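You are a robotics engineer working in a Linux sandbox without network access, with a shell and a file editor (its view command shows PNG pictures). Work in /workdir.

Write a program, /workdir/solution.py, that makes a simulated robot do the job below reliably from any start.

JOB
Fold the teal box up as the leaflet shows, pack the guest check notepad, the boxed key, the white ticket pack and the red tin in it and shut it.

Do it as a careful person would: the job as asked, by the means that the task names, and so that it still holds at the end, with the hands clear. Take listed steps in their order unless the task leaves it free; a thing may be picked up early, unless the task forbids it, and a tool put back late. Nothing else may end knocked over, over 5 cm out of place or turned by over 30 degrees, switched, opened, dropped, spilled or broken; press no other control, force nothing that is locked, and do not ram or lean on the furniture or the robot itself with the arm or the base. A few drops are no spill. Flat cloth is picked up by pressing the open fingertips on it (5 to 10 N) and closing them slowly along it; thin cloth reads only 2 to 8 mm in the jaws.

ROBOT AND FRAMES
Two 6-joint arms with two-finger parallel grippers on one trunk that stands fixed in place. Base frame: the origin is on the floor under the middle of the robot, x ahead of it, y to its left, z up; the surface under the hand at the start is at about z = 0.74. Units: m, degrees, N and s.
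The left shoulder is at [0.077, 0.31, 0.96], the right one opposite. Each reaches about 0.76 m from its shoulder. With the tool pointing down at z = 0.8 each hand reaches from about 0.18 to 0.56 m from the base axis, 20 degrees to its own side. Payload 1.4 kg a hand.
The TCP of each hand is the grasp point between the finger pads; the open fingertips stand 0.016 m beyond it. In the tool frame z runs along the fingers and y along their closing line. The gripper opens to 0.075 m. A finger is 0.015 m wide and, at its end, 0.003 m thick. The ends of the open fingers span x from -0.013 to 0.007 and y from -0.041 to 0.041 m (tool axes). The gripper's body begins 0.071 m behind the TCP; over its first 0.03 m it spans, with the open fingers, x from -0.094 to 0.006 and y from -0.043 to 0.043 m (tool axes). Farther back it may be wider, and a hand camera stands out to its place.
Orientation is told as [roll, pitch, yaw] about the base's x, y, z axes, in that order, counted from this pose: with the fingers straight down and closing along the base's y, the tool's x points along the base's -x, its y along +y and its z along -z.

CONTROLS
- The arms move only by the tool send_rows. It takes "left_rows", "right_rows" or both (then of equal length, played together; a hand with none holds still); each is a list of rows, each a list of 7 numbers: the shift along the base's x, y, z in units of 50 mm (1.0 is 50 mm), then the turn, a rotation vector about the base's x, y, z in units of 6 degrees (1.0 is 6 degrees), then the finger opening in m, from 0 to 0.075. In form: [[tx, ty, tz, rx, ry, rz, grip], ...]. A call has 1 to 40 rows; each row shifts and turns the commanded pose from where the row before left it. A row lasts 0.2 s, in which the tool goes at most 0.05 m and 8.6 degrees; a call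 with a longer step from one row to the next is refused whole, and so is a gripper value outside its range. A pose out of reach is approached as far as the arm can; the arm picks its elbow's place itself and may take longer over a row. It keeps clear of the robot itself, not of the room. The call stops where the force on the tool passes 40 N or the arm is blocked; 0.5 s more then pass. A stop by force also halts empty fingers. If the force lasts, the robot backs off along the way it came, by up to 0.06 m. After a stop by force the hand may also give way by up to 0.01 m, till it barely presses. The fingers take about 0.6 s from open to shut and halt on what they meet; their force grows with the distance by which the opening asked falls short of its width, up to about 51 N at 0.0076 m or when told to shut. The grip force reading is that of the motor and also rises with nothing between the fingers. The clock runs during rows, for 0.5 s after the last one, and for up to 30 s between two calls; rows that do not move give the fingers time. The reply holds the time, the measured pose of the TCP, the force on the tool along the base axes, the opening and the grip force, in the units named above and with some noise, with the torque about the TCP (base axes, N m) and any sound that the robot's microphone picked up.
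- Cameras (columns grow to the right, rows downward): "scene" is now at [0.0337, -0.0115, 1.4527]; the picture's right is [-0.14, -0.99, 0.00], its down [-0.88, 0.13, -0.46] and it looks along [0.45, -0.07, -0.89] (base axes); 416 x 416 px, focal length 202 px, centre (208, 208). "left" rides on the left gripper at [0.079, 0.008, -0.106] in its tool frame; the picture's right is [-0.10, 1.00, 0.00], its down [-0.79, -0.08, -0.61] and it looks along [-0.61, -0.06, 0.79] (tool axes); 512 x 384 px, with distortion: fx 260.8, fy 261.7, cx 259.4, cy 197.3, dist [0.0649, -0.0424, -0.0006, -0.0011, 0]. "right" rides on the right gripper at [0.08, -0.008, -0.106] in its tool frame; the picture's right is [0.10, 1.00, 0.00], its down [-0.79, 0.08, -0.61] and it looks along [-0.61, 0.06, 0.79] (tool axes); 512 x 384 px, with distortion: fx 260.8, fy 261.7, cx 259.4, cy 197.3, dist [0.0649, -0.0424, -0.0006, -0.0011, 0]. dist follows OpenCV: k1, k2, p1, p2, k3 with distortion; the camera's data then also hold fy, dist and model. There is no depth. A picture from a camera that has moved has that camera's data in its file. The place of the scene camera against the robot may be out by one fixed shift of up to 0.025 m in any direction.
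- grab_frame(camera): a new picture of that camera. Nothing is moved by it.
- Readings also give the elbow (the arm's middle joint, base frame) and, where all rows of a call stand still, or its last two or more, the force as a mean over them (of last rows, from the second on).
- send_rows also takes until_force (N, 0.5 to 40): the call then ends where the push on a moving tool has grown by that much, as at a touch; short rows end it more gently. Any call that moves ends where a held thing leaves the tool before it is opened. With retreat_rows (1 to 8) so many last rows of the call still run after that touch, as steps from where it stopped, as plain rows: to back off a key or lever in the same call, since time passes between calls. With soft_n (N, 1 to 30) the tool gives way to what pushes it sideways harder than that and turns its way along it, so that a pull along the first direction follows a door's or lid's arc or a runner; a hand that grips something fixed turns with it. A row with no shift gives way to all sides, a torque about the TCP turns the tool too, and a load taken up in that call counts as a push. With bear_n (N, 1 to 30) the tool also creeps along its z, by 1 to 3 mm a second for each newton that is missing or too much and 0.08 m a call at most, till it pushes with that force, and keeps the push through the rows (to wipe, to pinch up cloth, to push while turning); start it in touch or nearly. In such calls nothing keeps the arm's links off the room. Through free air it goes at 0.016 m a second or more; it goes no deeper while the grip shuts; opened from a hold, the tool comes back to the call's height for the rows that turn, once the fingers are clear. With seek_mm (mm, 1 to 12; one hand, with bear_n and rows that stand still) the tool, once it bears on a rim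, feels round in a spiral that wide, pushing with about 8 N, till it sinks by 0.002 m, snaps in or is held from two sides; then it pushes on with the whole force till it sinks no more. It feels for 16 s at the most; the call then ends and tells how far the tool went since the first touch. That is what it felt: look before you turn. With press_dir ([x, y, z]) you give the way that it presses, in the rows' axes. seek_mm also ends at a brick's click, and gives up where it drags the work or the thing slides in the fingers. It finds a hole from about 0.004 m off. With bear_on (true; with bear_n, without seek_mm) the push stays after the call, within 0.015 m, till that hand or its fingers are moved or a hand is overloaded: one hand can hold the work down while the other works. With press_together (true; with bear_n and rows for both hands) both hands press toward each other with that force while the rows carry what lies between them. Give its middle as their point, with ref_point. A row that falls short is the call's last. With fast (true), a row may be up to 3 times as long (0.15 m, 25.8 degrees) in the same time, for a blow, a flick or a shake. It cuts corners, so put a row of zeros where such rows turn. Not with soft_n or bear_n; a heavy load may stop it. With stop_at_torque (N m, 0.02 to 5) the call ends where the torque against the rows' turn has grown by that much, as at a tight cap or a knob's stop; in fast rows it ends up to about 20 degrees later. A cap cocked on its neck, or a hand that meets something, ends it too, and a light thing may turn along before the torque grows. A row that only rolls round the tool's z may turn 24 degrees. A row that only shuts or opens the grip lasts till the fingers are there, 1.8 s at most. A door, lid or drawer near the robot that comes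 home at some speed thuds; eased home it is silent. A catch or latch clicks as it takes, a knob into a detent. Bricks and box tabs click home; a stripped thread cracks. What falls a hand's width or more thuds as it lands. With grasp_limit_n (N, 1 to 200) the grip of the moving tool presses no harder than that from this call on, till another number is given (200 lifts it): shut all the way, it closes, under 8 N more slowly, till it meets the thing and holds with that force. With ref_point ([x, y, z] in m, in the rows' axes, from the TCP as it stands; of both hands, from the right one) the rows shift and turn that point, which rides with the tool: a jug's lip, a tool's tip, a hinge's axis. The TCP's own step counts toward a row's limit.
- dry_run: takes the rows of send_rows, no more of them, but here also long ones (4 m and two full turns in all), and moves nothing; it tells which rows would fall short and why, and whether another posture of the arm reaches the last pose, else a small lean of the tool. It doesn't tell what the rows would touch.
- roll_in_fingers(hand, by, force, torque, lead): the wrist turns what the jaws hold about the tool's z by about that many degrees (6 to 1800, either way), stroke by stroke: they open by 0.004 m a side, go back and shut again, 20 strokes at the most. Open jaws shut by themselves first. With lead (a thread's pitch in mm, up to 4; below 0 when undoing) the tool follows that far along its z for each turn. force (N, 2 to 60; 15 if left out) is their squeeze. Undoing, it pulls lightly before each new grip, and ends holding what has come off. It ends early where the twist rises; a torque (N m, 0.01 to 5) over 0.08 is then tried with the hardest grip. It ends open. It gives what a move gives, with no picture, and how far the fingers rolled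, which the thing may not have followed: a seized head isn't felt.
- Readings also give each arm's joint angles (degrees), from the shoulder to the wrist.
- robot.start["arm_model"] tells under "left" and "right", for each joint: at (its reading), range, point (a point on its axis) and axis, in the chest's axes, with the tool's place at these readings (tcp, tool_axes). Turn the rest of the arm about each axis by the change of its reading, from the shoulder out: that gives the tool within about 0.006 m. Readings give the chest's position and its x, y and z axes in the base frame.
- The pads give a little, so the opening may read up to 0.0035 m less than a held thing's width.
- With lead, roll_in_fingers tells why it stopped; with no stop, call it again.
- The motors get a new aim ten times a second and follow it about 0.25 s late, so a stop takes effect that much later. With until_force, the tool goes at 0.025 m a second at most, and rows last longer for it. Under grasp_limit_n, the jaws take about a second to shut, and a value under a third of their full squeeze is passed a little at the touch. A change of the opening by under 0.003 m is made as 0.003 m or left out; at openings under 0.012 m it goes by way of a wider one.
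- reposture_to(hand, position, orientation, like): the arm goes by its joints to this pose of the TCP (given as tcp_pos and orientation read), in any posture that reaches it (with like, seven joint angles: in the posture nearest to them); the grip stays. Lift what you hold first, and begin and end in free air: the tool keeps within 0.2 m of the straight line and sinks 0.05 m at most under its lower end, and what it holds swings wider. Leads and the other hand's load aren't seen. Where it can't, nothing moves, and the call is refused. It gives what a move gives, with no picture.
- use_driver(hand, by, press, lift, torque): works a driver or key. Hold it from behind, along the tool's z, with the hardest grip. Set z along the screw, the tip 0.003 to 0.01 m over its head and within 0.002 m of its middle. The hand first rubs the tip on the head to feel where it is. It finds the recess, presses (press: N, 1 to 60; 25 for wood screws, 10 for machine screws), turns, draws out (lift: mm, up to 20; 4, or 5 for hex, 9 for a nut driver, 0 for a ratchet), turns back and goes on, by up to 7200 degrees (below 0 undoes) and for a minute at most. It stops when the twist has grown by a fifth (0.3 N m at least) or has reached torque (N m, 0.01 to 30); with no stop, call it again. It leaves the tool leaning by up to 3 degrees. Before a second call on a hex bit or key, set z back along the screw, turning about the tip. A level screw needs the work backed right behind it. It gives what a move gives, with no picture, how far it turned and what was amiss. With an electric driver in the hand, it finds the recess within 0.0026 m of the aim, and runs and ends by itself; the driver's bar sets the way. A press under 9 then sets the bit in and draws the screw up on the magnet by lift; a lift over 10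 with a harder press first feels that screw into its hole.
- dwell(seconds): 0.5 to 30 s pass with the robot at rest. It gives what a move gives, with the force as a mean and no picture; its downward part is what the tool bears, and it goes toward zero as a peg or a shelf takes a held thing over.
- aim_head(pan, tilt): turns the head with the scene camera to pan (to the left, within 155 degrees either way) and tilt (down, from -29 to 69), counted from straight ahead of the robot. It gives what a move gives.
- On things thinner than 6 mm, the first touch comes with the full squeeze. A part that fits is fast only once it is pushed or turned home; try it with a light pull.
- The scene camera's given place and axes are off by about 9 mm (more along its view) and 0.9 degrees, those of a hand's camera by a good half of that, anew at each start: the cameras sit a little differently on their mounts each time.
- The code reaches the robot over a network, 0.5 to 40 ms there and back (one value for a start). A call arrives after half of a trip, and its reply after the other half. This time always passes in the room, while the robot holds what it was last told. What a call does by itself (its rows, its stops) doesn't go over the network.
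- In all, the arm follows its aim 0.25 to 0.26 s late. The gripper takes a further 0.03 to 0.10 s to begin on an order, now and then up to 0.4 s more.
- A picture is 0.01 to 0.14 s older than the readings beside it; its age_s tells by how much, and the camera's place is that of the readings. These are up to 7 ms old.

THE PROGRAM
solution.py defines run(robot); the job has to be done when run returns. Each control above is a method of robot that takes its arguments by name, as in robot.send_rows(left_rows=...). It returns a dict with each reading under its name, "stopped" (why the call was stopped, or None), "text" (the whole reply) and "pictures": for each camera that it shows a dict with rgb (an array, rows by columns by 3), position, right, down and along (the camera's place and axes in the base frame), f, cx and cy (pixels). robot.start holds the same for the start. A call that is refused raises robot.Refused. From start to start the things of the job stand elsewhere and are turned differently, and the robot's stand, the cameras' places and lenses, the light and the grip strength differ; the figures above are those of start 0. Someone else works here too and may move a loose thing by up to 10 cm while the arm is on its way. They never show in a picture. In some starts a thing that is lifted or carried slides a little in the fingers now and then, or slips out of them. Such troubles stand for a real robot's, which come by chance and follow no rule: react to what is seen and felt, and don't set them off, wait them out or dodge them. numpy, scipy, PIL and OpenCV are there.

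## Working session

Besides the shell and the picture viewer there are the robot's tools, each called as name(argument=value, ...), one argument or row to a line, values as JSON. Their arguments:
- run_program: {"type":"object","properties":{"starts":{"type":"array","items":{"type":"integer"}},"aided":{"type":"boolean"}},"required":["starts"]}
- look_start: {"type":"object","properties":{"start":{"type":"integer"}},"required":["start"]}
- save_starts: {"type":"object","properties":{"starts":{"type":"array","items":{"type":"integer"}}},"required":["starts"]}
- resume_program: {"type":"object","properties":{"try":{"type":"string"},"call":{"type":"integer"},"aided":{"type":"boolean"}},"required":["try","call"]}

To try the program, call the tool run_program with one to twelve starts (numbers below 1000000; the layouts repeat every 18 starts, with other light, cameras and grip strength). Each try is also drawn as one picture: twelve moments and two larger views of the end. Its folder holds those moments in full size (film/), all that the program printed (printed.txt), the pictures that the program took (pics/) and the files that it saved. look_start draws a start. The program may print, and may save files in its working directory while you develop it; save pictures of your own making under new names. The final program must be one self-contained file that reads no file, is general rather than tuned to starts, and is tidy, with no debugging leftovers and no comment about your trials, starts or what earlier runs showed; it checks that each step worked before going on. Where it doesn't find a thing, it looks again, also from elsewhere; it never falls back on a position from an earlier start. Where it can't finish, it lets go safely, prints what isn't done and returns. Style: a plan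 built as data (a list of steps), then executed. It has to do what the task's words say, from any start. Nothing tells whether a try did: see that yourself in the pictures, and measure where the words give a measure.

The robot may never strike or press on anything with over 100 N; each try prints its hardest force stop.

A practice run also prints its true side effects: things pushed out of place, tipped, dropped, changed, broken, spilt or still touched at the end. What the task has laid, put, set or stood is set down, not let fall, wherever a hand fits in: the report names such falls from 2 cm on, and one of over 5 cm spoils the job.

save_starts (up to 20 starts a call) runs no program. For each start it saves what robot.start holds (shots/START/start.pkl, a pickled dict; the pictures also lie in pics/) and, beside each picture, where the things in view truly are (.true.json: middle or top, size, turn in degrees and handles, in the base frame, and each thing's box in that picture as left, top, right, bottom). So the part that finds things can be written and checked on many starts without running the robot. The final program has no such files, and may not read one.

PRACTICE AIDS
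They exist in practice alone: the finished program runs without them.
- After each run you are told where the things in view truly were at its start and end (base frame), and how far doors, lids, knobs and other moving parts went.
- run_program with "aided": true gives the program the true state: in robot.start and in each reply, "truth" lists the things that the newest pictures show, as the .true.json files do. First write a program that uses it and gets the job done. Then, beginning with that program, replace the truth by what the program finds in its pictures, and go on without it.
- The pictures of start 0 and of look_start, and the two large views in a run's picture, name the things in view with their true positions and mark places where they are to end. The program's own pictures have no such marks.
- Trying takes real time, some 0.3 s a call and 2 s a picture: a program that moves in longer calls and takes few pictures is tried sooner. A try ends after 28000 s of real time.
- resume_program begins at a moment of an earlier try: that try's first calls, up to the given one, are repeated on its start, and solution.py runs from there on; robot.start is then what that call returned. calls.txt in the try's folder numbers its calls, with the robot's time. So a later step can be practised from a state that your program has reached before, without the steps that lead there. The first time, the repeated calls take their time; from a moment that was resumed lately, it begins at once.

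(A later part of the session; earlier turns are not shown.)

```bash
cd /workdir; sed -n 1,260p src/fold.py
```

```text
SIDES = ('side-', 'side+')
EARS = ('front ear+', 'back ear+', 'back ear-', 'front ear-')
HEEL = np.array([-.06, 0, -.055])

# For each kind of panel: where along its crease it may be taken, and how far the hand leans over with it.
# The flap is left well short of square, since its spring against the front wall is what keeps the lid shut.
FOLDS = {'side': ((0, -.02, .02), 32), 'inner': ((0, -.015, .015, -.034, .034), 0),
         'wing': ((.215, .205, .225), 32), 'flap': ((0, .02, -.02, .04), 16)}
SWEEP = [(0, .064), (8, .058), (16, .053), (24, .048), (31, .043), (38, .037), (38, .030), (38, .023), (38, .017)]
PRESS = 21
EAR_BEND = 153

# How the front wall stands after it was pulled up, after the inner wall was rolled but did not hold, and when it is locked.
RAISED = {'front': 50, 'top': 2, 'inner': 46}
SPRUNG = {'front': 51, 'top': 22, 'inner': 68}, {'front': 53, 'top': 46, 'inner': 64}
LOCKED = {'front': 90, 'top': 88, 'inner': 92, 'front ear-': 90, 'front ear+': 90, 'side-': 89, 'side+': 89}


def set_after(bend):
    """The angle that a crease springs back to after it was held bent that far."""
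    return .635 * bend - 6.3


def panel_ways(box, name, pry_lean=30, also=lambda s: []):
    places, lean = FOLDS[name.rstrip('+-')]
    others = rim_points(box, [n for n in NAMES if name not in carried_by(n)], .012)
    for along, slant, flip in itertools.product(places, (0, -15, 15, -30, 30), (1, -1)):
        s = Stance(box, name, along, slant, flip)
        wide = [s.pose(-2, (.025, 0)), s.pose(pry_lean, (-.01, 0), -OPEN / 2), s.pose(0, (.025, .07))]
        narrow = [s.pose(lean, polar(.035, 90 + lean)), s.pose(0, (0, .11))]
        if lean > 20:
            wide.append(s.pose(0, s.pin, -OPEN / 2))
            narrow.append(s.pose(SWEEP[-1][0], s.pin, -SWEEP[-1][1] / 2))
        room = min(clear_of(others, wide, OPEN), clear_of(others, narrow, .018))
        yield Way(s, 'right', wide + narrow + also(s), abs(slant) / 3 + 30 * abs(along - places[0]), room,
                  [s.point((-.002, 0)), s.point((.063, 0))], PRESS)


def hover(job, s):
    job.rig.travel({'right': s.pose(0, (.025, .07))}, grip={'right': OPEN}, height=TABLE + .14, rest=2)
    job.observe('right')
    s.anchor(job.box)


def take_stance(job, name, ways):
    """Hovers over a panel, with the box laid anew if it lies badly for that."""
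    for _ in range(3):
        if max(job.merit(way)[0] for way in ways(job.box)) < -50:
            arrange(job, ways(job.box))
        before = job.box.T
        way = job.best(ways(job.box), f'the {name}')
        hover(job, way.how)
        if job.merit(way, (job.box.T @ inv(before))[None])[0] > -50:
            return way.how
    raise Failed(f'the box does not stay where a hand gets at the {name}')


def plant(job, s, x, gap, lean):
    """Brings the inner fingertip to just over the card at a place. Gives the place that has to be aimed at for that."""
    aim = x
    for _ in range(3):
        job.right([s.pose(lean, (aim, .012), -gap / 2)], gap)
        job.right([s.pose(lean, (aim, .003), -gap / 2)], step=.006, rest=1)
        miss = s.tip(job.rig, -gap / 2)[0] - x
        if abs(miss) < .003:
            break
        aim -= .8 * miss
    return aim


def check_footing(job, s):
    rig = job.rig
    if abs(s.tip(rig, -rig.gap('right') / 2)[1] - CARD) > .008 or abs(s.lean(rig)) > 5:
        raise Failed(f'the fingertips found no level footing at the {s.name}')


def pry(job, s, most):
    """Bends a flat panel up a little: one fingertip holds the card down, the other lifts the panel by its cut edge.
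    Tells how far the hand leant with the edge still on the fingertip."""
    rig, inside = job.rig, .014
    wide = min(OPEN, s.length + inside + .008)
    aim = plant(job, s, -inside, wide, -1.5)
    job.right([s.pressing(force, -1.5, (aim, CARD / 2), -wide / 2, (0, -s.flip * wide / 4, TIP)) for force in (3, 16)], step=.025, rest=1)
    trace(job, s, 'planted')
    check_footing(job, s)
    job.right(gap=0, grasp_limit_n=8, rest=3)
    gap, held, lag = rig.gap('right'), 0, 0
    place, text = (s.tip(rig, -gap / 2)[0], CARD / 2), ''
    stages = [[0, 2], [4], [8, 12], [16, 20, 24], *np.array_split(np.arange(27, most + 1, 3), most // 20)]
    for leans, limit in zip(stages, (9, 10, 12, 11, 10, 11)):
        job.right([s.pressing(PRESS, lean + lag, place, -gap / 2) for lean in leans], grasp_limit_n=limit, turn=8.4)
        text += f" | {s.lean(rig):.0f} {s.tip(rig, -rig.gap('right') / 2)[0] * 1000:.0f} {rig.gap('right') * 1000:.0f} {rig.reply['right_grip_force']:.0f} {rig.force('right')[2]:.0f}"
        if rig.gap('right') < s.length - .012 or rig.reply['stopped']:
            break
        if rig.gap('right') > s.length - .006 and rig.reply['right_grip_force'] > 3:
            held = s.lean(rig)
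        lag = np.clip(lag + .5 * (leans[-1] - s.lean(rig)), 0, 4)
    trace(job, s, 'pry' + text, True)
    lean, place = s.lean(rig), (s.tip(rig, -rig.gap('right') / 2)[0], CARD / 2)
    easing = [s.pressing(force, share * lean, place, -OPEN / 2) for force, share in ((10, .8), (5, .6), (2, .4), (0, .2))]
    job.right(easing + [s.pose(0, (place[0], z), -OPEN / 2) for z in (.01, .06)], OPEN, rest=1)
    return held


def climb(job, s):
    """Shuts the jaws on a panel that stands up a little, rising with it till it is upright between them."""
    start = job.box.angles[s.name]
    depth = s.length * np.sin(np.radians(min(start + 2, 22))) + .001
    stages = [(gap, np.degrees(np.arctan2(depth, gap))) for gap in (s.length - .008, .036, .028, .021, .015, .009, 0)]
    path, gaps = zip(*[(s.pressing(6 * (start < 30), 0, polar(s.length, angle) - (0, depth), gap / 2), gap)
                       for gap, angle in stages if angle > min(start, 85) - 8])
    if start < 30:
        aim = plant(job, s, -.010, OPEN, -1)
        job.right([s.pressing(5, -1, (aim, CARD / 2), -OPEN / 2)], step=.008, rest=1)
        check_footing(job, s)
    else:
        out, up = polar(s.length, start)
        job.right([s.pose(0, (out / 2, z)) for z in (.07, up - depth)], out + .028, step=.02, rest=1)
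    job.right(path[:1], gaps[0], grasp_limit_n=200, rest=2)
    job.right(path[1:] or path, gaps[1:] or gaps, rest=1)
    for limit in (45, 200):
        job.right(gap=0, grasp_limit_n=limit)
    trace(job, s, 'climbed', True)
    return job.holds_card() and s.tip(job.rig)[1] > s.length / 2


def take_panel(job, name, ways, pry_lean=30):
    """Ends with the panel upright between the jaws, and gives the hand's stance."""
    for _ in range(12):
        s = take_stance(job, name, ways)
        if job.box.angles[name] < 10:
            if pry(job, s, pry_lean) > pry_lean - 9:
                job.expect({name: 13}, {name: 30})
        elif climb(job, s):
            return s
        else:
            job.right([s.pose(0, (.025, .06))], OPEN, rest=2)
            job.expect({name: 5}, {name: 35}, {name: 55})
    raise Failed(f'the fingers did not get hold of the {name}')


def bend(job, s, lean, seconds):
    """Leans over with the panel in the jaws, holds it there a while, and lets it spring back."""
    x, radius = s.tip(job.rig)
    s.K = s.K @ frame(None, [x, 0, 0])
    job.right([s.pressing(6, tilt, polar(radius, 90 + tilt)) for tilt in np.linspace(0, lean, 6)[1:]], rest=2)
    job.rig.call('dwell', seconds=seconds)
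    trace(job, s, 'held', True)
    job.right([s.pose(tilt, polar(radius, 90 + tilt)) for tilt in np.linspace(lean, 0, 5)[1:]])
    job.right([s.pose(0, polar(radius, angle)) for angle in (86, 80)], .03, rest=1)
    job.right([s.pose(0, (.01, .08))], rest=2)


def overbend(job, s):
    """One fingertip pins the card down while the other sweeps the panel over, so far that it springs back to square."""
    rig, (leans, gaps) = job.rig, zip(*SWEEP)
    job.right([s.pose(0, (-.03, up), -OPEN / 2) for up in (.07, .028)], OPEN, step=.025)
    pin = np.array([plant(job, s, s.pin[0], OPEN, 0), CARD / 2])
    job.right([s.pressing(force, 0, pin, -OPEN / 2) for force in (3, 18)], step=.02, rest=1)
    trace(job, s, 'pinned')
    check_footing(job, s)
    path = [s.pressing(PRESS, lean, pin, -gap / 2) for lean, gap in SWEEP]
    job.right(path, gaps, turn=8.4, rest=2, grasp_limit_n=200)
    trace(job, s, 'swept', True)
    if rig.reply['right_grip_force'] < 1.5:
        job.right([s.pressing(PRESS, leans[-1], pin, -.013 / 2)], .013, rest=2)
    rig.call('dwell', seconds=10)
    trace(job, s, 'swept', True)
    job.right(path[-2::-1], gaps[-2::-1], turn=8.4)
    job.right([s.pose(0, pin + (0, up), -gaps[0] / 2) for up in (0, .01, .09)], step=.025, rest=2)


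def fold_panel(job, name):
    """Folds up a side, a wing or the flap."""
    def ways(box):
        return panel_ways(box, name)

    _, lean = FOLDS[name.rstrip('+-')]
    bent = set_after(90 + lean)
    wanted = 90 if lean > 20 else bent
    if job.box.angles[name] > wanted - 12 and not job.doubts:
        return
    arrange(job, ways(job.box))
    job.rig.park('left')
    if job.box.angles[name] < 55:
        s = take_panel(job, name, ways)
        job.expect({name: bent}, {name: bent - 25}, {name: 15})
        bend(job, s, lean, 8 if wanted == bent else 1)
    for attempt, short in enumerate((10, 10, 12, 16)):
        s = take_stance(job, name, ways)
        if attempt:
            job.gauge(name, np.arange(56, 91, 2))
        if job.box.angles[name] >= wanted - short:
            return
        if job.box.angles[name] < 55:
            break
        job.expect({name: wanted - 5})
        overbend(job, s)
    raise Failed(f'the {name} did not stay up')


def fold_side(job, count):
    """Folds up the side that is easier to get at, unless that many are up. The first is the handle by which the box is slid."""
    order = sorted(SIDES, key=lambda n: -job.box.angles[n] - max(job.merit(way)[0] for way in panel_ways(job.box, n)))
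    fold_panel(job, order[count - 1])


def loosen_inner_wall(job):
    """Bends the inner wall up a little while no ears stand in the hand's way."""
    def ways(box):
        return panel_ways(box, 'inner', 39)

    if job.box.angles['inner'] < 28:
        arrange(job, ways(job.box))
        s = take_panel(job, 'inner', ways, 39)
        job.expect({'inner': 42}, {'inner': 15})
        bend(job, s, 0, 2)
        job.observe('right')
    if job.box.angles['inner'] < 28:
        raise Failed('the inner wall did not stay up')


def hold_ways(box):
    for x, pitch, spin in itertools.product((-.03, .03), (30, 40, 20), (-90, -60, 60, 90)):
        point = apply(box.T, [x, .26, CARD])
        T = tip_pose(leaning('left', point, pitch, 0, spin), point)
        yield Way(T, 'left', [T], abs(pitch - 30) / 5 + abs(abs(spin) - 90) / 30 + (x > 0), rests=[point], force=18)


def hold_down(job):
    """The left hand pins the lid to the table, unless it does so already."""
    rig = job.rig
    if rig.pose('left')[2, 3] > TABLE + .03 or rig.force('left')[2] < 8:
        T = job.choose(hold_ways(job.box), 'the lid')
        rig.travel({'left': shifted(T, .015 * EZ)}, grip={'left': 0}, height=TABLE + .10)
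        rig.move({'left': [T]}, step=.006)
        rig.move({'left': [loaded('left', T, -18 * EZ)]}, step=.02, rest=1)


def ear_pose(box, name, angle, flip, up=0.0):
    K = crease_frame(box, name, np.sign(PANELS[name][3][0, 0]) * (HX + .033 + up))
    out, top = K[:3, :3] @ rot(EY, -angle) @ EX, K[:3, 1] * np.sign(K[2, 1])
    return tip_pose(axes(-top, flip * out), K[:3, 3] + out * (.035 + .004 * flip))


def ear_ways(box, name):
    return [Way(flip, 'right', [ear_pose(box, name, a, flip, up) for a in (0, 45, 90, EAR_BEND) for up in (0, .07)]) for flip in (1, -1)]


def fold_ear(job, name):
    """An ear has to spring back no farther than square, or it jams on the wall that comes up against it."""
    rig, wanted = job.rig, set_after(EAR_BEND)
    flip = job.choose(ear_ways(job.box, name), f'the {name}')
    start = job.box.angles[name]

    def poses(angles, up=0.0):
        return [ear_pose(job.box, name, angle, flip, up) for angle in angles]
```

```bash
cd /workdir; sed -n 260,470p src/fold.py; cat src/shut.py
```

```text
    rig.travel({'right': poses([start], .06)[0]}, grip={'right': .04}, height=TABLE + .10, rest=2)
    job.observe('right')
    job.right(poses([start], .06) + poses([start]), step=.03, rest=1)
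    job.right(gap=0, grasp_limit_n=200, rest=2)
    if not job.holds_card():
        raise Failed(f'the {name} is not between the fingers')
    job.expect({name: wanted}, {name: 45}, {name: 10})
    job.right(poses(np.linspace(start, EAR_BEND, 20)[1:]), turn=8.4, rest=1)
    rig.call('dwell', seconds=8)
    trace(job, Stance(job.box, 'side' + name[-1], 0, 0, 1), name, True)
    job.right(poses(np.linspace(EAR_BEND, wanted, 9)[1:]), turn=8.4, rest=1)
    job.right(gap=.025, rest=1)
    job.right(poses([wanted], .07), rest=2)
    job.observe('right')
    if job.box.angles[name] < 60:
        raise Failed(f'the {name} did not stay turned in')


def fold_ears(job):
    ears = [name for name in EARS if job.box.angles[name] < 60]
    arrange(job, hold_ways(job.box), *(ear_ways(job.box, name) for name in ears))
    hold_down(job)
    for name in ears:
        fold_ear(job, name)


def on_inner(front, inner, radius):
    """The place that far up the inner wall, with both walls' angles counted from the table."""
    return polar(WALL + .0044, front) + polar(radius, inner)


def raise_ways(box):
    def raised(s):
        return [Stance(box, 'front', s.along, s.slant, s.flip).pose(55, on_inner(88, 145, .038))]

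    return panel_ways(box, 'inner', 0, raised)


def raise_front(job):
    """Pulls the front wall upright by the inner wall; both spring back half way."""
    s = job.choose(raise_ways(job.box), 'the inner wall')
    hover(job, s)
    if not climb(job, s):
        raise Failed('the fingers did not get hold of the inner wall')
    radius = s.tip(job.rig)[1]
    s = Stance(job.box, 'front', s.along, s.slant, s.flip)
    job.expect(RAISED, {'front': 20}, {'front': 0})
    way = [(5, 92), (15, 100), (30, 112), (45, 124), (60, 134), (75, 141), (88, 145)]
    job.right([s.pressing(polar(-3, f) + polar(f / 70, f + 90), w - 90, on_inner(f, w, radius)) for f, w in way], rest=2)
    job.rig.call('dwell', seconds=4)
    trace(job, s, 'raised', True)
    job.right([s.pose(w - 90, on_inner(f, w, radius)) for f, w in ((70, 122), (50, 100))])
    job.right(gap=.025, rest=1)
    job.right([s.pose(10, on_inner(50, 100, .075)), s.pose(0, (.03, .15))], rest=2)
    job.observe('right')
    if job.box.angles['front'] < 28:
        raise Failed('the front wall did not come up')


def ridge_stance(box, flip):
    """The jaws astride the front wall, so slanted that the heel of the hand comes down on its ridge."""
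    return Stance(box, 'front', .05 * flip, 25 * flip, flip)


def ridge_ways(box):
    return [Way(flip, 'right', [ridge_stance(box, flip).pose(0, (0, z)) for z in (0, .09)], flip > 0) for flip in (1, -1)]


def roll_ways(box):
    for way in ridge_ways(box):
        s = Stance(box, 'front', .01 * way.how, 0, way.how)
        yield Way(s, 'right', [*way.poses, s.pose(-35, (.07, .09)), s.pose(-45, (-.015, .06)), s.pose(0, (0, .02))], way.cost)


def roll_inner(job, s):
    """Pushes the front wall up against the ears and wipes the inner wall over them, till the double wall is between the jaws."""
    front, inner, gap = job.box.angles['front'], sum(job.box.angles[n] for n in ('front', 'top', 'inner')), .045

    def pushing(share, clear):
        f, w = front + share * (88 - front), inner + share * (148 - inner)
        return s.pose(-35, on_inner(f, w, .030) + polar(clear, w - 90), -gap / 2)

    job.rig.travel({'right': shifted(pushing(0, .018), .02 * EZ)}, grip={'right': gap})
    job.right([pushing(0, .018)], step=.025)
    job.right([pushing(share, .004) for share in np.linspace(0, 1, 5)], step=.012, rest=1)
    trace(job, s, 'up', True)
    for angle, radius, force in ((160, .033, 1), (180, .036, 2), (200, .039, 3), (220, .042, 5), (235, .044, 6), (250, .045, 6), (260, .046, 5), (270, .047, 4)):
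        tip = np.array([-.002, WALL + .003]) + polar(radius, angle) + polar(.002, angle - 90)
        lean, place, gap = s.spanning(tip, (.003, min(.046, tip[1])))
        job.right([s.pressing(force, lean, place)], gap if angle < 270 else 0, step=.01, rest=1, grasp_limit_n=200)
    trace(job, s, 'rolled', True)
    if not job.holds_card(.003, .010) or s.tip(job.rig)[1] > .046:
        raise Failed('the inner wall did not roll over the ears')


def press_ridge(job, s, x, inward, force, lean=0, height=.018):
    place = np.array([x, .058]) - polar(.058 - height, 90 + lean)
    job.right([s.pressing((-inward, -force), lean, place, spot=HEEL)], step=.01, turn=5, rest=2)
    trace(job, s, f'heel {force}', True)


def press_home(job, s, x):
    """Squeezes the double wall lightly and presses it down with the heel of the hand, so that its tabs go into the floor."""
    press_ridge(job, s, x, 0, 0, 0, .022)
    for limit in (12, 8):
        job.right(gap=0, grasp_limit_n=limit, rest=2)
    for inward, down in ((0, 8), (0, 15), (0, 28), (6, 30)):
        press_ridge(job, s, x, inward, down)
    job.right(gap=0, grasp_limit_n=200, rest=2)
    job.right([s.pose(0, (x, .03))], .02, rest=2)


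def leave_front(job, s):
    job.right([s.pose(0, (-.002, z)) for z in (.045, .06, .09)], OPEN, step=.02, rest=2)
    job.observe('right')


def lock_inner(job, s):
    """Flattens the ridge with the heel of the hand and presses the wall home, till its tabs have clicked."""
    rig = job.rig
    x, clicks = s.tip(rig)[0], rig.clicks
    job.right([s.pose(0, (x, .028))], .020, rest=1)
    s = ridge_stance(job.box, s.flip)
    press_ridge(job, s, x + .002, 0, 0, -3, .03)
    for force in (25, 28, 30):
        press_ridge(job, s, x + .002, 0, 12, -3)
        press_ridge(job, s, x + .002, 6, force, -3)
        press_home(job, s, x)
        if rig.clicks >= clicks + 2:
            job.expect(LOCKED, *SPRUNG)
            break
    leave_front(job, s)


def fold_front(job):
    """Front wall up, inner wall rolled over the ears and clicked into the floor."""
    if job.doubts:
        s = ridge_stance(job.box, job.choose(ridge_ways(job.box), 'the front wall'))
        job.rig.travel({'right': s.pose(0, (-.002, .10))}, grip={'right': OPEN}, height=TABLE + .14, rest=2)
        job.observe('right')
    if job.box.angles['front'] > 80:
        return
    flat = job.box.angles['front'] < 28
    arrange(job, hold_ways(job.box), roll_ways(job.box), *[raise_ways(job.box)] * flat)
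    hold_down(job)
    if flat:
        raise_front(job)
    s = job.choose(roll_ways(job.box), 'the front wall')
    job.expect({}, *SPRUNG, RAISED, LOCKED)
    roll_inner(job, s)
    lock_inner(job, s)
    if job.box.angles['front'] < 80:
        raise Failed('the inner wall did not click home')


def tipped(box, angle):
    return box.T @ about(-EX, (0, HY, CARD / 2), angle) @ inv(box.T)


def tip_ways(box):
    lid = rim_points(box, ('lid', 'flap', 'wing-', 'wing+'))
    for slant, flip, most in itertools.product((0, -15, 15), (1, -1), (85, 75)):
        s = Stance(box, 'front', 0, slant, flip)
        T = s.pose(0, (-.002, .032))
        poses = [tipped(box, angle) @ T for angle in np.linspace(0, most, 5)]
        after = [shifted(T, .06 * EZ), ridge_stance(box, flip).pose(0, (0, 0))]
        yield Way((s, most), 'right', poses + after, (85 - most) / 3 + abs(slant) / 5, clear_of(lid, poses, .006),
                  [apply(box.T, (x, HY, 0)) for x in (-.05, .05)])


def fold_back(job):
    """Creases the back wall by tipping the tray over toward the lid, which the table holds back."""
    rig = job.rig
    if job.box.angles['back'] > 18:
        return
    arrange(job, tip_ways(job.box))
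    s, most = job.choose(tip_ways(job.box), 'the front wall')
    rig.travel({'right': s.pose(0, (-.002, .09))}, grip={'right': .035}, height=TABLE + .12, rest=1)
    job.observe('right')
    s.anchor(job.box)
    job.right([s.pose(0, (-.002, z)) for z in (.09, .032)], step=.03, rest=1)
    job.right(gap=0, grasp_limit_n=200, rest=2)
    if not job.holds_card(.003, .009):
        raise Failed('the front wall is not between the fingers')
    T = rig.pose('right')
    path = [tipped(job.box, angle) @ T for angle in np.linspace(0, most, 13)]
    job.expect({'back': .55 * most - 14}, {'back': 0})
    for k in range(1, 13, 3):
        job.right([loaded('right', P, -1.5 * EZ) for P in path[k:k + 3]], step=.02, rest=1)
        trace(job, s, 'tipping', True)
    rig.call('dwell', seconds=10)
    trace(job, s, 'tipped', True)
    job.right(path[-2::-1], step=.02, rest=1)
    trace(job, s, 'back', True)
    x = s.tip(rig)[0]
    job.right(gap=.015, rest=2)
    s = ridge_stance(job.box, s.flip)
    press_ridge(job, s, x, 0, 0, 0, .032)
    press_home(job, s, x)
    leave_front(job, s)
    if job.box.angles['back'] < 18:
        raise Failed('the back wall did not come up')


LID = LID_END - LID_Y
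SHUT = {'back': 89, 'lid': 91, 'flap': 88}
AJAR = {'back': 84, 'lid': 60}


def on_lid(lid, radius, down=0.0, flap=90, back=90):
    """(outward, up) from the front wall's crease: a spot on the lid's outside, or so far down the flap's."""
    way = 180 - back - lid
    place = np.array([-2 * HY, 0]) + polar(LID_Y - HY, 180 - back) + polar(radius, way)
    return place + (polar(down, way - flap) + polar(CARD / 2, way - flap + 90) if down else polar(CARD / 2, way + 90))


def push_path(s, box):
    """One fingertip goes down behind the lid and pushes it up and over, till the flap nears the front wall."""
    if box.angles['back'] > 60:
        return [s.pose(5, on_lid(63, .122) + (0, up), -OPEN / 2) for up in (.06, 0)]
    behind = on_lid(0, LID, back=box.angles['back']) - (.015, .015)
    way = [(45, 2, .125, 15), (65, 4, .122, 15), (88, 8, .122, 10), (90, 30, .122, 8), (90, 48, .122, 5), (90, 63, .122, 5)]
    return [s.pose(15, behind + (0, up), -OPEN / 2) for up in (.06, 0)] + [s.pose(lean, on_lid(lid, r, back=back), -OPEN / 2) for back, lid, r, lean in way]


def tuck_path(s, box):
    """One fingertip stays on the lid while the other bends the flap in, leads it behind the front wall and lets go."""
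    way = [(63, .119, 45, .034), (63, .116, 62, .036), (63, .112, 85, .036), (63, .108, 110, .032),
           (64, .106, 124, .030), (72, .106, 124, .028), (80, .106, 118, .022)]
    if box.angles['flap'] < 45:
        way.insert(0, (63, .122, 10, .036))
    tips = [(on_lid(63, .122), on_lid(63, .122) + polar(OPEN, 5))]
    tips += [(on_lid(lid, r), on_lid(lid, LID, down, flap)) for lid, r, flap, down in way]
    tips += [(on_lid(80, .106), outer) for outer in ((.003, .068), (.02, .086))]
    spans = [s.spanning(*pair) for a, b in zip(tips, tips[1:]) for pair in np.linspace(a, b, 5)[1:]]
    return [s.pose(lean, place) for lean, place, _ in spans], [gap for _, _, gap in spans]


def shut_ways(box):
    for slant, flip in itertools.product((0, 15, -15, 25, -25, 32), (1, -1)):
        s = Stance(box, 'front', 0, slant, flip)
        yield Way(s, 'right', push_path(s, box) + tuck_path(s, box)[0][::2], abs(slant) / 5)


def brace_ways(box):
    """The left hand's fingertips behind the back wall, so that the box cannot give way."""
    for lean, flip in itertools.product((45, 50, 53, 38), (1, -1)):
        point = apply(box.T, [0, HY + .001 + .006 * np.cos(np.radians(lean)), .04])
        T = tip_pose(box.T[:3, :3] @ rot(EX, -lean) @ axes(-EZ, flip * EY), point)
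        poses = [shifted(T, box.T[:3, :3] @ [0, .035, .015]), T]
        yield Way(poses, 'left', poses, abs(lean - 50) / 10 + (flip < 0))


def lay_ready(job):
    """Lays the box where it can be both packed and shut."""
    arrange(job, pack_ways(job.box, KEY), shut_ways(job.box), brace_ways(job.box))


def shut(job):
    rig = job.rig
    if job.box.angles['lid'] > 82:
        return
    rig.park('left')
    s = job.choose(shut_ways(job.box), 'the lid')
    path, (tuck, gaps) = push_path(s, job.box), tuck_path(s, job.box)
    rig.travel({'right': path[0]}, grip={'right': OPEN}, height=TABLE + .2)
    job.expect(AJAR, {'back': 70, 'lid': 30}, {**AJAR, 'flap': 25}, SHUT)
    job.right(path[1:], step=.015, rest=1)
    trace(job, s, 'pushed', True)
    away, behind = job.choose(brace_ways(job.box), 'the back wall')
    rig.travel({'left': away}, grip={'left': .06}, height=TABLE + .08)
    rig.move({'left': [behind]}, step=.015, rest=1)
    for k in range(0, len(tuck), 4):
        job.right(tuck[k:k + 4], gaps[k:k + 4], rest=2, grasp_limit_n=200)
        trace(job, s, 'tuck', True)
    lowering = [s.pose(12, on_lid(lid, .106), -gaps[-1] / 2) for lid in (84, 91)]
    job.right(lowering, step=.005, rest=2)
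    rig.call('dwell', seconds=15)
    trace(job, s, 'lowered', True)
    job.right([shifted(lowering[-1], up * EZ) for up in (.01, .09)], step=.01, rest=2)
    rig.move({'left': [away]})
    rig.park('left')
    rig.call('dwell', seconds=10)
    job.observe('right')
    rig.park('right')
    if job.box.angles['lid'] < 82:
        raise Failed('the lid did not stay shut')
```

```bash
cd /workdir; cat src/pack.py; cat src/dev.py
```

```text
# Where the things go: two on the floor of the box, the small ones on top of them.
SLOTS = {NOTEPAD: (0, .033, CARD), KEY: (0, -.025, CARD), TICKETS: (0, -.025, CARD + THICK), TIN: (0, .033, CARD + THICK)}


def top_points(name):
    length, width = SIZES[name]
    return block(np.linspace(-.5, .5, int(length / .01) + 2) * length, np.linspace(-.5, .5, 4) * width, (THICK,))


def inside(box, T):
    x, y, _ = apply(inv(box.T), T[:3, 3])
    return box.angles['front'] > 80 and abs(x) < HX and abs(y) < HY


def stowed(box, name, T):
    """Whether a thing lies in the tray and leaves room for the wings and the flap."""
    x, y, _ = apply(inv(box.T) @ T, top_points(name)).T
    return inside(box, T) and abs(x).max() < .092 and -.061 < y.min() and y.max() < HY + .004


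def search(job, name, view, middle, span):
    """The best match for a thing near a point, on the table and in the tray, and its score."""
    table, mat, box = job.rig.table, job.mats[view.camera], job.box

    def in_tray(points):
        return (abs(apply(inv(box.T), points)[..., :2]) < (HX - .012, HY - .012)).all(-1) & (box.angles['front'] > 80)

    def off_table(points):
        return 9 * ((table.inset(points) < -.005) | (points[..., 0] > .78) | in_tray(points)) + .4 * table.read(table.clutter, points)

    finds = [find_thing(view, mat, box, name, np.array([*middle[:2], TABLE]), span, off_table)]
    if box.angles['front'] > 80:
        finds.append(find_thing(view, mat, box, name, box.T[:3, 3] + SLOTS[name][2] * EZ, HX, lambda points: 9 * ~in_tray(points) - .25))
    note('spot', job, name, view, finds)
    return max(finds, key=lambda find: find[1])


def spot(job, name, hand):
    """Looks for a thing from the hand over it. Notes where it is, and tells whether it was seen."""
    T, score = search(job, name, job.rig.look(hand), job.things[name][:3, 3], .12)
    if score > .7:
        job.things[name] = T
    return score > .7


def overviews(rig):
    """Pictures of the whole table: from the head, then from the hands."""
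    for pan, tilt in HEAD_POSES:
        rig.aim_head(pan, tilt)
        yield rig.look('scene')
    for hand, y in (('left', .15), ('right', -.2)):
        for x, lean in ((.36, 0), (.46, 25)):
            rig.travel({hand: frame(leaning(hand, (x, y), lean, 0, 0), (x, y, 1.0))}, grip={hand: OPEN}, rest=2)
            yield rig.look(hand)
        rig.park(hand)


def locate(job, name):
    """Finds a thing anywhere on the table, looking from one place after the other till it is sure."""
    job.rig.park(*HANDS)
    finds = []
    for view in overviews(job.rig):
        finds.append(search(job, name, view, (.48, -.08), .42))
        if finds[-1][1] > 1.05:
            break
    job.rig.park(*HANDS)
    job.rig.aim_head(*HEAD_POSES[0])
    T, score = max(finds, key=lambda find: find[1])
    if score < .8:
        raise Failed(f'the {name} was not found')
    job.things[name] = T


def grip_ways(name, hand):
    """The ways to take a thing across its width, in its own frame."""
    spare = max(SIZES[name][0] / 2 - .022, 0)
    for slant, along, spin in itertools.product(range(-30, 31, 10), {0, -spare / 2, spare / 2}, range(0, 360, 30 if name == TIN else 180)):
        G = tip_pose(rot(EZ, spin) @ rot(EY, -slant) @ DOWN, [along, 0, .002 + .007 * np.sin(np.radians(abs(slant)))])
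        yield Way(slant, hand, [G, shifted(G, .06 * EZ)], abs(slant) / 5 + 200 * abs(along))


def drag_ways(job, name, shift):
    """The ways to hook the shut fingers over a thing's far edge, or to set them on its top, and draw it along."""
    start, points = job.things[name], around(job, name)
    half = np.min(np.array(SIZES[name]) / 2 / (abs(unit(shift) @ start[:3, :2]) + 1e-6))
    for hand, beyond, lean, spin in itertools.product(HANDS, (.006, -.004, -.012), (10, 30, 42, 49, 55), (90, -90, 0)):
        point = start[:3, 3] - unit(shift) * ((SIZES[name][0] / 2 if name == TIN else half) + beyond) + (THICK - .004 * (beyond > 0)) * EZ
        T = tip_pose(leaning(hand, point, lean, 0, spin), point)
        poses = [T, shifted(T, .04 * EZ), shifted(T, shift)]
        yield Way(None, hand, poses, lean / 20 - 400 * beyond, clear_of(points, poses, 0))


def around(job, name):
    """Points of the box and of the other things."""
    return np.vstack([rim_points(job.box, above=.008)] + [apply(T, top_points(n)) for n, T in job.things.items() if n != name])


def open_spots(job, name, box_places, margin):
    """Places on the table for a thing that keep off the other things and off the box at all these places."""
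    table = job.rig.table
    spots = np.array([level(x, y, yaw) for x in np.arange(table.front + .04, .62, .025)
                      for y in np.arange(-.16, table.left - .03, .025) for yaw in range(0, 360, 30)])
    points = apply_all(spots, top_points(name))
    taken = table.distance([job.box.at(T).corners(n) for T in box_places for n in NAMES] + [footprint(n, T) for n, T in job.things.items() if n != name])
    return spots[(table.read(taken, points).min(1) > margin) & (table.inset(points).min(1) > .015) & (table.clearance(points).min(1) > .02)]


def plan_carry(job, name, goals, worths):
    """The best way to carry a thing to one of the goals, and that goal; or None."""
    start, points, width = job.things[name], around(job, name), SIZES[name][1]
    options = []
    for way in (way for hand in HANDS for way in grip_ways(name, hand) if len(goals)):
        first = job.merit(way, start[None])[0]
        if first > -50 and clear_of(points, start @ way.poses, opening(name)) > 0:
            merits = np.minimum(job.merit(way, goals), first) + worths
            options += [(merits[k], way, goals[k]) for k in np.argsort(-merits)[:6] if merits[k] > -50]
    for merit, way, goal in sorted(options, key=lambda option: -option[0]):
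        if clear_of(points, [shifted(goal @ way.poses[0], z * EZ) for z in (0, .03, .06)], width + .006) > -4:
            note('carry', job, name, merit, way, goal)
            return way, goal


def opening(name):
    return min(SIZES[name][1] + .024, OPEN)


def fly(job, hand, T, **options):
    """Takes a hand to a pose, as low as the box lets it."""
    rims = rim_points(job.box)
    track = np.array(job.rig.route(hand, T, TABLE + .07))[:, :2, 3]
    near = np.linalg.norm(rims[:, None, :2] - track, axis=2).min(1) < .13
    job.rig.travel({hand: T}, height=rims[near, 2].max(initial=TABLE + .025) + .05, rest=2, **options)


def approach(job, name, hand, T, gap):
    """Brings the hand over a thing and looks again. Gives how the thing lies against where it was thought to lie, or None
    if it has gone. Where the head has twice seen it and the hand twice has not, the head is believed."""
    rig, before = job.rig, job.things[name]
    rig.park(*(other for other in HANDS if other != hand))
    fly(job, hand, T, grip={hand: gap})
    if not spot(job, name, hand):
        again = np.linalg.norm(job.missed.get(name, np.inf) - before[:3, 3]) < .015
        job.missed[name] = before[:3, 3]
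        return (np.zeros(3), 0) if again else None
    change, job.things[name] = inv(before) @ job.things[name], before
    turn = 0 if name == TIN else (yaw_of(change) + 90) % 180 - 90
    if np.linalg.norm(change[:2, 3]) < .04 and abs(turn) < 15:
        return change[:3, 3], turn


def lower(job, hand, T, beyond):
    job.rig.move({hand: [shifted(T, .015 * EZ)]}, step=.025)
    job.rig.move({hand: [shifted(T, -beyond * EZ)]}, step=.006, rest=2)


def set_down(job, name, way, goal):
    rig, hand, T = job.rig, way.hand, goal @ way.poses[0]
    fly(job, hand, shifted(T, .06 * EZ))
    if rig.gap(hand) < SIZES[name][1] - .006:
        return False
    lower(job, hand, T, .006)
    rig.move({}, grip={hand: min(rig.gap(hand) + .009, OPEN)}, rest=1)
    job.things[name] = goal
    rig.move({hand: [shifted(T, z * EZ) for z in (.02, .09)]}, step=.03, rest=2)
    return spot(job, name, hand)


def carry(job, name, way, goal):
    """Picks a thing up and sets it down at the goal. Tells whether it is known where the thing lies afterwards."""
    rig, hand, width = job.rig, way.hand, SIZES[name][1]
    seen = approach(job, name, hand, job.things[name] @ way.poses[1], opening(name))
    if seen is None:
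        return False
    (shift, turn), ahead = seen, unit(way.poses[0][:3, 0] * (1, 1, 0))
    doubtful = np.clip(np.dot(shift, ahead), *np.array([-.001, .001]) * abs(way.how))
    start = job.things[name] = job.things[name] @ frame(rot(EZ, turn), shift - doubtful * ahead)
    T = start @ way.poses[0]
    rig.move({hand: [shifted(T, .05 * EZ)]})
    lower(job, hand, T, .002)
    rig.move({}, grip={hand: 0}, grasp_limit_n=25, rest=2)
    if abs(rig.gap(hand) - width + .001) > .005:
        rig.move({}, grip={hand: opening(name)}, rest=1)
        return False
    try:
        return set_down(job, name, way, goal)
    except Failed:
        if abs(rig.gap(hand) - width + .001) < .005:
            set_down(job, name, way, start)
        raise


def drag(job, name):
    """Draws a thing that no hand can grip to where one can."""
    rig, table, start = job.rig, job.rig.table, job.things[name]
    taken = table.distance([job.box.corners(n) for n in NAMES] + [footprint(n, T) for n, T in job.things.items() if n != name])
    goals = np.array([shifted(start, [*polar(far, bearing), 0]) for far in (.03, .06, .09, .12, .16) for bearing in range(0, 360, 15)])
    swept = np.concatenate([apply_all(start + share * (goals - start), top_points(name)) for share in (.33, .66, 1)], axis=1)
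    room = np.minimum(table.read(taken, swept).min(1), table.clearance(swept[:, -len(top_points(name)):]).min(1))
    worths = np.max([job.merit(way, goals) for hand in HANDS for way in grip_ways(name, hand)], 0) + 300 * np.minimum(room, .025)
    worths -= 20 * np.linalg.norm((goals - start)[:, :2, 3], axis=1) + 100 * (table.inset(goals[:, :3, 3]) < .04)
    shift = (goals[worths.argmax()] - start)[:3, 3]
    way = job.best(drag_ways(job, name, shift), f'the {name}')
    seen = approach(job, name, way.hand, way.poses[1], .03)
    if seen is not None:
        T = shifted(way.poses[0], start[:3, :3] @ seen[0] / 2)
        rig.move({}, grip={way.hand: 0}, grasp_limit_n=25)
        lower(job, way.hand, T, .002)
        path = [shifted(T, share * (shift + .01 * unit(shift))) for share in np.linspace(0, 1, 6)]
        rig.move({way.hand: [loaded(way.hand, P, 2 * unit(shift) - 5 * EZ) for P in path]}, step=.012, rest=2)
        rig.move({way.hand: [shifted(rig.pose(way.hand), z * EZ - .004 * unit(shift)) for z in (.005, .07)]})
    return False


def shift_thing(job, name, *choices):
    """Carries a thing to the first choice of (goals, their worths) that can be reached, or else draws it nearer."""
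    plan = next(filter(None, (plan_carry(job, name, *choice()) for choice in choices)), None)
    if not (carry(job, name, *plan) if plan else drag(job, name)):
        locate(job, name)


def clear_away(job, box_places):
    """Sets aside the things that lie on the box or too near it at any of these places."""
    table = job.rig.table
    swept = table.distance([job.box.at(T).corners(n) for T in box_places for n in NAMES])

    def in_the_way(name):
        return name in job.loose_things() and table.read(swept, apply(job.things[name], top_points(name))).min() < .004

    def aside():
        spots = open_spots(job, name, [job.box.T, *box_places], .018)
        effort = 10 * np.linalg.norm((spots - job.things[name])[:, :2, 3], axis=1) + 50 * np.maximum(spots[:, 0, 3] - .46, 0)
        return spots, 60 * np.minimum(table.read(swept, spots[:, :3, 3]), .12) - effort

    for name in filter(in_the_way, SLOTS):
        locate(job, name)
        for _ in range(4):
            if in_the_way(name):
                shift_thing(job, name, aside)
        job.rig.park(*HANDS)
        job.observe()


def slots(box, name):
    return np.array([box.T @ frame(rot(EZ, turn), SLOTS[name]) for turn in range(0, 360, 30 if name == TIN else 180)])


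def pack_ways(box, name):
    return [Way(way, 'right', slot @ way.poses, way.cost) for slot in slots(box, name) for way in grip_ways(name, 'right') if way.cost < 3]


def pack(job, name):
    """Puts a thing in the box, by way of a place between the arms if the hand that reaches it does not reach the box."""
    def home():
        return slots(job.box, name), 0

    def between():
        spots = open_spots(job, name, [job.box.T], .035)
        spots = spots[spots[:, 1, 3] < .13]
        ways = {way.how for way in pack_ways(job.box, name) if job.merit(way)[0] > 0}
        onward = np.max([np.full(len(spots), -99)] + [job.merit(way, spots) for way in ways], 0)
        tall = rim_points(job.box, above=.03)
        return spots, onward + 100 * np.minimum(np.linalg.norm(spots[:, None, :2, 3] - tall[:, :2], axis=2).min(1), .15)

    locate(job, name)
    job.observe()
    for _ in range(8):
        if stowed(job.box, name, job.things[name]):
            return
        shift_thing(job, name, home, between)
    raise Failed(f'the {name} did not get into the box')


import pickle, time, traceback, sys, copy, base64
LOG, TRUE, STATE = [], {}, dict(step=0, shift=None, grip={})
OUT = open('dev.txt', 'w')
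np.set_printoptions(precision=3, suppress=True, linewidth=200)
TN = {'front': 'front wall', 'top': 'wall top', 'inner': 'inner wall', 'back': 'back wall', 'lid': 'lid', 'flap': 'lid flap'}
for _n, _w in (('-', 'left'), ('+', 'right')):
    TN.update({'side' + _n: _w + ' side', 'wing' + _n: _w + ' lid wing', 'front ear' + _n: _w + ' front ear', 'back ear' + _n: _w + ' back ear'})
_call = Rig.call
LOOKING = True
JOB = None


def say(*a):
    print(f'#{len(LOG)}', *a, file=OUT, flush=True)


def snapshot():
    job = JOB
    if LOG and job:
        rig = job.rig
        LOG[-1]['after'] = dict(offsets=dict(rig.offsets), mounts=dict(rig.mounts), aim=copy.deepcopy(rig.aim), grip={**rig.grip, **STATE['grip']}, true=dict(TRUE),
                                box=job.box and (job.box.T, dict(job.box.angles)), doubts=job.doubts, mats=job.mats, things=dict(job.things),
                                table=rig.table and dict(vars(rig.table)), head=rig.head, step=STATE['step'], shift=STATE['shift'])


def restore(job, a):
    rig = job.rig
    rig.offsets, rig.mounts, rig.aim, rig.grip, rig.head = a['offsets'], a['mounts'], dict(a['aim']), dict(a['grip']), a['head']
    job.box, job.doubts, job.mats, job.things = a['box'] and Box(*a['box']), a['doubts'], a['mats'], dict(a['things'])
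    if a['table']:
        rig.table = Table.__new__(Table)
        vars(rig.table).update(a['table'])
        rig.table.cells = grid(frame(None, Table.CORNER), *(np.arange(n) * Table.CELL for n in Table.SHAPE))
    TRUE.update(a['true'])
    STATE.update(step=a['step'], shift=a['shift'])


def _logged(self, control, **kw):
    snapshot()
    try:
        r = _call(self, control, **kw)
    except Failed as e:
        say('  !! refused', str(e)[:250])
        raise
    for h in HANDS:
        if h + '_rows' in kw and control == 'send_rows':
            STATE['grip'][h] = kw[h + '_rows'][-1][6]
    rec = {k: v for k, v in r.items() if k not in ('pictures', 'truth', 'arm_model')}
    if control == 'grab_frame':
        for t in r.get('truth') or []:
            TRUE[t['name']] = t
        rec.update(pictures={kw['camera']: r['pictures'][kw['camera']]}, true=dict(TRUE))
    f, stack = sys._getframe(1), []
    while f and len(stack) < 8:
        stack.append(f.f_code.co_name)
        f = f.f_back
    rec.update(control=control, args=kw, offsets=dict(self.offsets), mounts=dict(self.mounts), stack=stack)
    LOG.append(rec)
    if control == 'send_rows' and (r['stopped'] or 'out of reach' in r['text']):
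        say('  ! stop', [s for s in stack if s not in ('send', 'move', 'right')][:3], (r['stopped'] or '')[:110], [l[:150] for l in r['text'].split('\n') if 'reach' in l or 'meet' in l])
    if r.get('heard'):
        say('  heard', r['heard'])
    return r


Rig.call = _logged


def true_box():
    b = TRUE.get('teal box')
    return b and Box(frame(rot(EZ, b['yaw']), [*b['centre'][:2], TABLE]), {n: TRUE.get('teal box ' + t, {}).get('now', 0.0) for n, t in TN.items()})


def true_thing(name):
    t = TRUE.get(name)
    return t and frame(rot(EZ, t['yaw'] + 90 * (t['size'][1] > t['size'][0])), [*t['centre'][:2], t['centre'][2] - THICK / 2])


def where(T):
    return f'({T[0, 3]:.3f},{T[1, 3]:.3f},{yaw_of(T):.0f})'


def told(job, way):
    how = way.how.how if isinstance(way.how, Way) else way.how[0] if isinstance(way.how, tuple) else way.how
    text = f'{how.name} along {how.along:.3f} slant {how.slant} flip {how.flip}' if isinstance(how, Stance) else how if np.isscalar(how) else ''
    return f'{way.hand} {text} cost {way.cost:.1f} room {min(way.room, 99):.0f}'


def note(kind, job, *a):
    if kind == 'observe':
        cameras, fits, best = a
        box, t, text = fits[best][0], true_box(), ''
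        if t:
            STATE['shift'] = box.T @ inv(t.T) if STATE['shift'] is None else STATE['shift']
            e = untwist(inv(STATE['shift'] @ t.T) @ box.T) * [1000, 1000, 1000, 57.3, 57.3, 57.3]
            text = f'err {e[[0, 1, 5]].round().astype(int)} '
        loose = set().union(*job.doubts)
        text += ' '.join(f'{n}:{job.box.angles[n]:.0f}>{box.angles[n]:.0f}' + (f'/{t.angles[n]:.0f}' if t else '') for n in box.angles
                         if n in loose or abs((t or box).angles[n] - job.box.angles[n]) > 7)
        say('  see', *cameras, where(box.T), 'shares', [round(float(s), 2) for _, s in fits], [round(evidence(job.views, b)) for b, _ in fits] if len(fits) > 1 else '', text)
    elif kind == 'choose':
        say(' choose', a[0], a[1] and f'{told(job, a[1])} merit {job.merit(a[1])[0]:.1f}')
    elif kind == 'slide':
        say(' slide', told(job, a[0]), where(job.box.T), '->', where(a[1]))
    elif kind == 'arrange':
        now, worths, gains, places = a
        if not len(places):
            return say(' arrange: no places')
        say(' arrange', sys._getframe(2).f_code.co_name, where(job.box.T), f'worth {now[0]:.1f} best {worths.max():.1f}', where(places[gains.argmax()]), f'gain {gains.max():.1f}')
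    elif kind == 'spot':
        name, view, finds = a
        t = true_thing(name)
        if t is not None and STATE['shift'] is None and true_box():
            STATE['shift'] = job.box.T @ inv(true_box().T)
        say('  spot', name, view.camera, *(f'{where(T)} {s:.2f}' for T, s in finds), '' if t is None or STATE['shift'] is None else f'true {where(STATE["shift"] @ t)} z {t[2, 3]:.3f}')
    elif kind == 'carry':
        say(' carry', a[0], told(job, a[2]), f'merit {a[1]:.1f}', where(job.things[a[0]]), '->', where(a[3]))
    elif kind == 'gauge':
        say('  gauge', a[0], a[1], f'score {a[2]:.0f}', true_box() and f'true {true_box().angles[a[0]]:.0f}')
    elif kind == 'nudge':
        say(' nudge', a[0], where(job.box.T))
    elif kind == 'failed':
        say('FAILED', a[0])
        print('failed', len(LOG), a[0])
    else:
        say(' ', kind, *a)


def trace(job, s, tag, look=False):
    rig = job.rig
    g = rig.gap('right')
    tips = np.r_[s.tip(rig, -g / 2), s.tip(rig, g / 2)] * 1000
    F = s.K[:3, :3].T @ rig.force('right')
    text = f"   {s.name} {tag} {tips.round().astype(int)} lean {s.lean(rig):.1f} gap {g * 1000:.1f} {rig.reply['right_grip_force']} F {F.round().astype(int)} {rig.torque('right') @ s.K[:3, 1]:.2f} "
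    if look and LOOKING and TRUE:
        rig.call('grab_frame', camera='right')
        t = true_box()
        text += ' '.join(f'{n}:{a:.0f}' for n, a in t.angles.items() if abs(a - job.box.angles[n]) > 4) + ' ' + where(t.T if STATE['shift'] is None else STATE['shift'] @ t.T)
    say(text)


def steps(job, first=None, last=None):
    for k in range(STATE['step'] if first is None else first, len(PLAN) if last is None else last + 1):
        what, step, arguments = PLAN[k]
        STATE['step'] = k
        say(f'STEP {k} {what}', f"t={job.rig.reply['clock']:.0f}")
        carry_out(job, step, arguments)
    print('done', len(LOG))


def main(job):
    steps(job)


def run(robot):
    global JOB
    job = JOB = Job(robot)
    if RESUME:
        import zlib
        r = pickle.loads(zlib.decompress(base64.b64decode(RESUME)))
        restore(job, r)
        LOG.extend({'control': 'none', 'text': ''} for _ in range(r['n']))
    try:
        main(job)
    except Failed as e:
        print('STOPPED in step', STATE['step'], e)
        say('STOPPED', e)
    except Exception:
        print(traceback.format_exc(limit=-3))
        say(traceback.format_exc())
    finally:
        snapshot()
        say('END', f"t={job.rig.reply['clock']:.0f}", job.rig.reply.get('stops so far'))
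        pickle.dump(LOG, open('log.pkl', 'wb'))
```

```bash
cd /workdir; ls runs | tail -20; ls tmp | head -100; cat tmp/d.sh tmp/show.py tmp/ang.py tmp/sw.py tmp/ed.py; cat src/e_a.py
```

```text
064_start1
065_start0
065_start10
065_start11
065_start14
065_start3
065_start4
067_start20
067_start23
067_start25
067_start27
067_start30
067_start33
068_start20
068_start23
068_start25
068_start27
068_start30
068_start33
069_start30
a.png
ang.py
b.png
c1.py
c2.py
c3.py
c4.py
c5.py
c6.py
c7.py
c8.py
c9.py
cal.pkl
d.sh
d1.py
d2.py
d3.py
dry.py
e1.py
ed.py
errfit.py
f1.py
f2.py
f3.py
f4.py
f5.py
f6.py
fing.py
fit004.pkl
flatfit.py
fr.py
g1.py
g2.py
g3.py
kin0.py
lay.py
lib.py
lib2.py
m0.png
m1.png
maps.py
mock.py
mont.py
o1.py
o2.py
obs.pkl
ov.py
q.py
r1.py
reach.py
s13.pkl
show.py
stiff.py
sw.py
t1.py
t2.py
t_hand.py
t_hand2.py
t_table.py
tab.py
tones.py
tones2.py
undefined.py
v1.py
x.py
#!/bin/bash
# d.sh RUN [FROM [TO]] : the dev log, shortened
awk -v a=${2:-0} -v b=${3:-99999} '{n=substr($1,2)+0; if (substr($1,1,1)!="#" || (n>=a && n<=b)) print}' $(ls -d /workdir/runs/$1 2>/dev/null || ls -d /workdir/runs/$1* | head -1)/dev.txt | cut -c1-${W:-200} | grep -v "^#[0-9]* *\(side\|inner\|front\|wing\|flap\)[-+]* \(press\|pinch\)"
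import sys; sys.path.insert(0,'tmp')
from lib import *
import cv2,numpy as np
L=log(sys.argv[1]); sc=float(sys.argv[2]); ims=[]
for a in sys.argv[3:]:
    r=L[int(a)-1]; im=np.ascontiguousarray(list(r['pictures'].values())[0]['rgb'])
    im=cv2.resize(im,None,fx=sc,fy=sc,interpolation=cv2.INTER_AREA if sc<1 else cv2.INTER_CUBIC); cv2.putText(im,a,(3,14),0,.5,(255,0,255),2); ims.append(im)
sheet(ims,min(len(ims),max(1,int(1560//(512*sc)))))
import sys; sys.path.insert(0,'/workdir/tmp')
from lib import *
L=log(sys.argv[1]); a,b=int(sys.argv[2]),int(sys.argv[3]); names=sys.argv[4].split(',') if len(sys.argv)>4 else list(TN)
print('    ',' '.join(f'{n[-6:] if len(n)<7 else n[0]+n[-4:]:>6}' for n in names))
for k in range(a,min(b,len(L))+1):
    r=L[k-1]
    if r.get('control')=='grab_frame' and r.get('true'):
        T=r['true']; print(k,' '.join(f"{T.get('teal box '+TN[n],{}).get('now',0):6.1f}" for n in names), f"z {T['teal box']['centre'][2]:.3f}", r['stack'][1] if r['stack'][0] in('look','trace') else r['stack'][0])
import sys; sys.path.insert(0,'/workdir/tmp')
from lib import *
import numpy as np
for run in sys.argv[1:]:
    L=log(run); prev=None
    for k,r in enumerate(L):
        if r.get('control')=='grab_frame' and r.get('true'):
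            T=r['true']
            if 'overbend' in r['stack'] and prev:
                a,b=prev['teal box'],T['teal box']; y=np.radians(a['yaw']); d=np.subtract(b['centre'],a['centre'])
                print(run,k+1,'moved',(np.array([d[0]*np.cos(y)+d[1]*np.sin(y),-d[0]*np.sin(y)+d[1]*np.cos(y),d[2]])*1000).round(1),round(b['yaw']-a['yaw'],1),{n:round(T['teal box '+t]['now']) for n,t in TN.items() if abs(T['teal box '+t]['now']-prev['teal box '+t]['now'])>1.5})
            prev=T
def sub(f,a,b,n=1):
    p='/workdir/src/'+f; s=open(p).read(); assert s.count(a)>=1,(f,a); assert n==0 or s.count(a)==n,(f,a,s.count(a)); open(p,'w').write(s.replace(a,b))
def between(f,a,b,new):
    """replace from the start of a up to the start of b"""
    p='/workdir/src/'+f; s=open(p).read(); i=s.index(a); j=s.index(b,i+1) if b else len(s); open(p,'w').write(s[:i]+new+s[j:])


def main(job):
    rig = job.rig
    s = Stance(job.box, 'front', 0, 0, -1)
    T = tipped(job.box, -75) @ rig.pose('right')
    T = s.pose(0, (-.002, .032))
    for angle in (68, 60, 52, 44, 36, 28, 20, 12, 6, 0):
        job.right([tipped(job.box, angle) @ T], step=.02, rest=1)
        rig.call('grab_frame', camera='scene')
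        trace(job, s, f'ret {angle}', True)
        t = true_box()
        say(t.angles['back'], t.angles['lid'], TRUE['teal box']['centre'])
```

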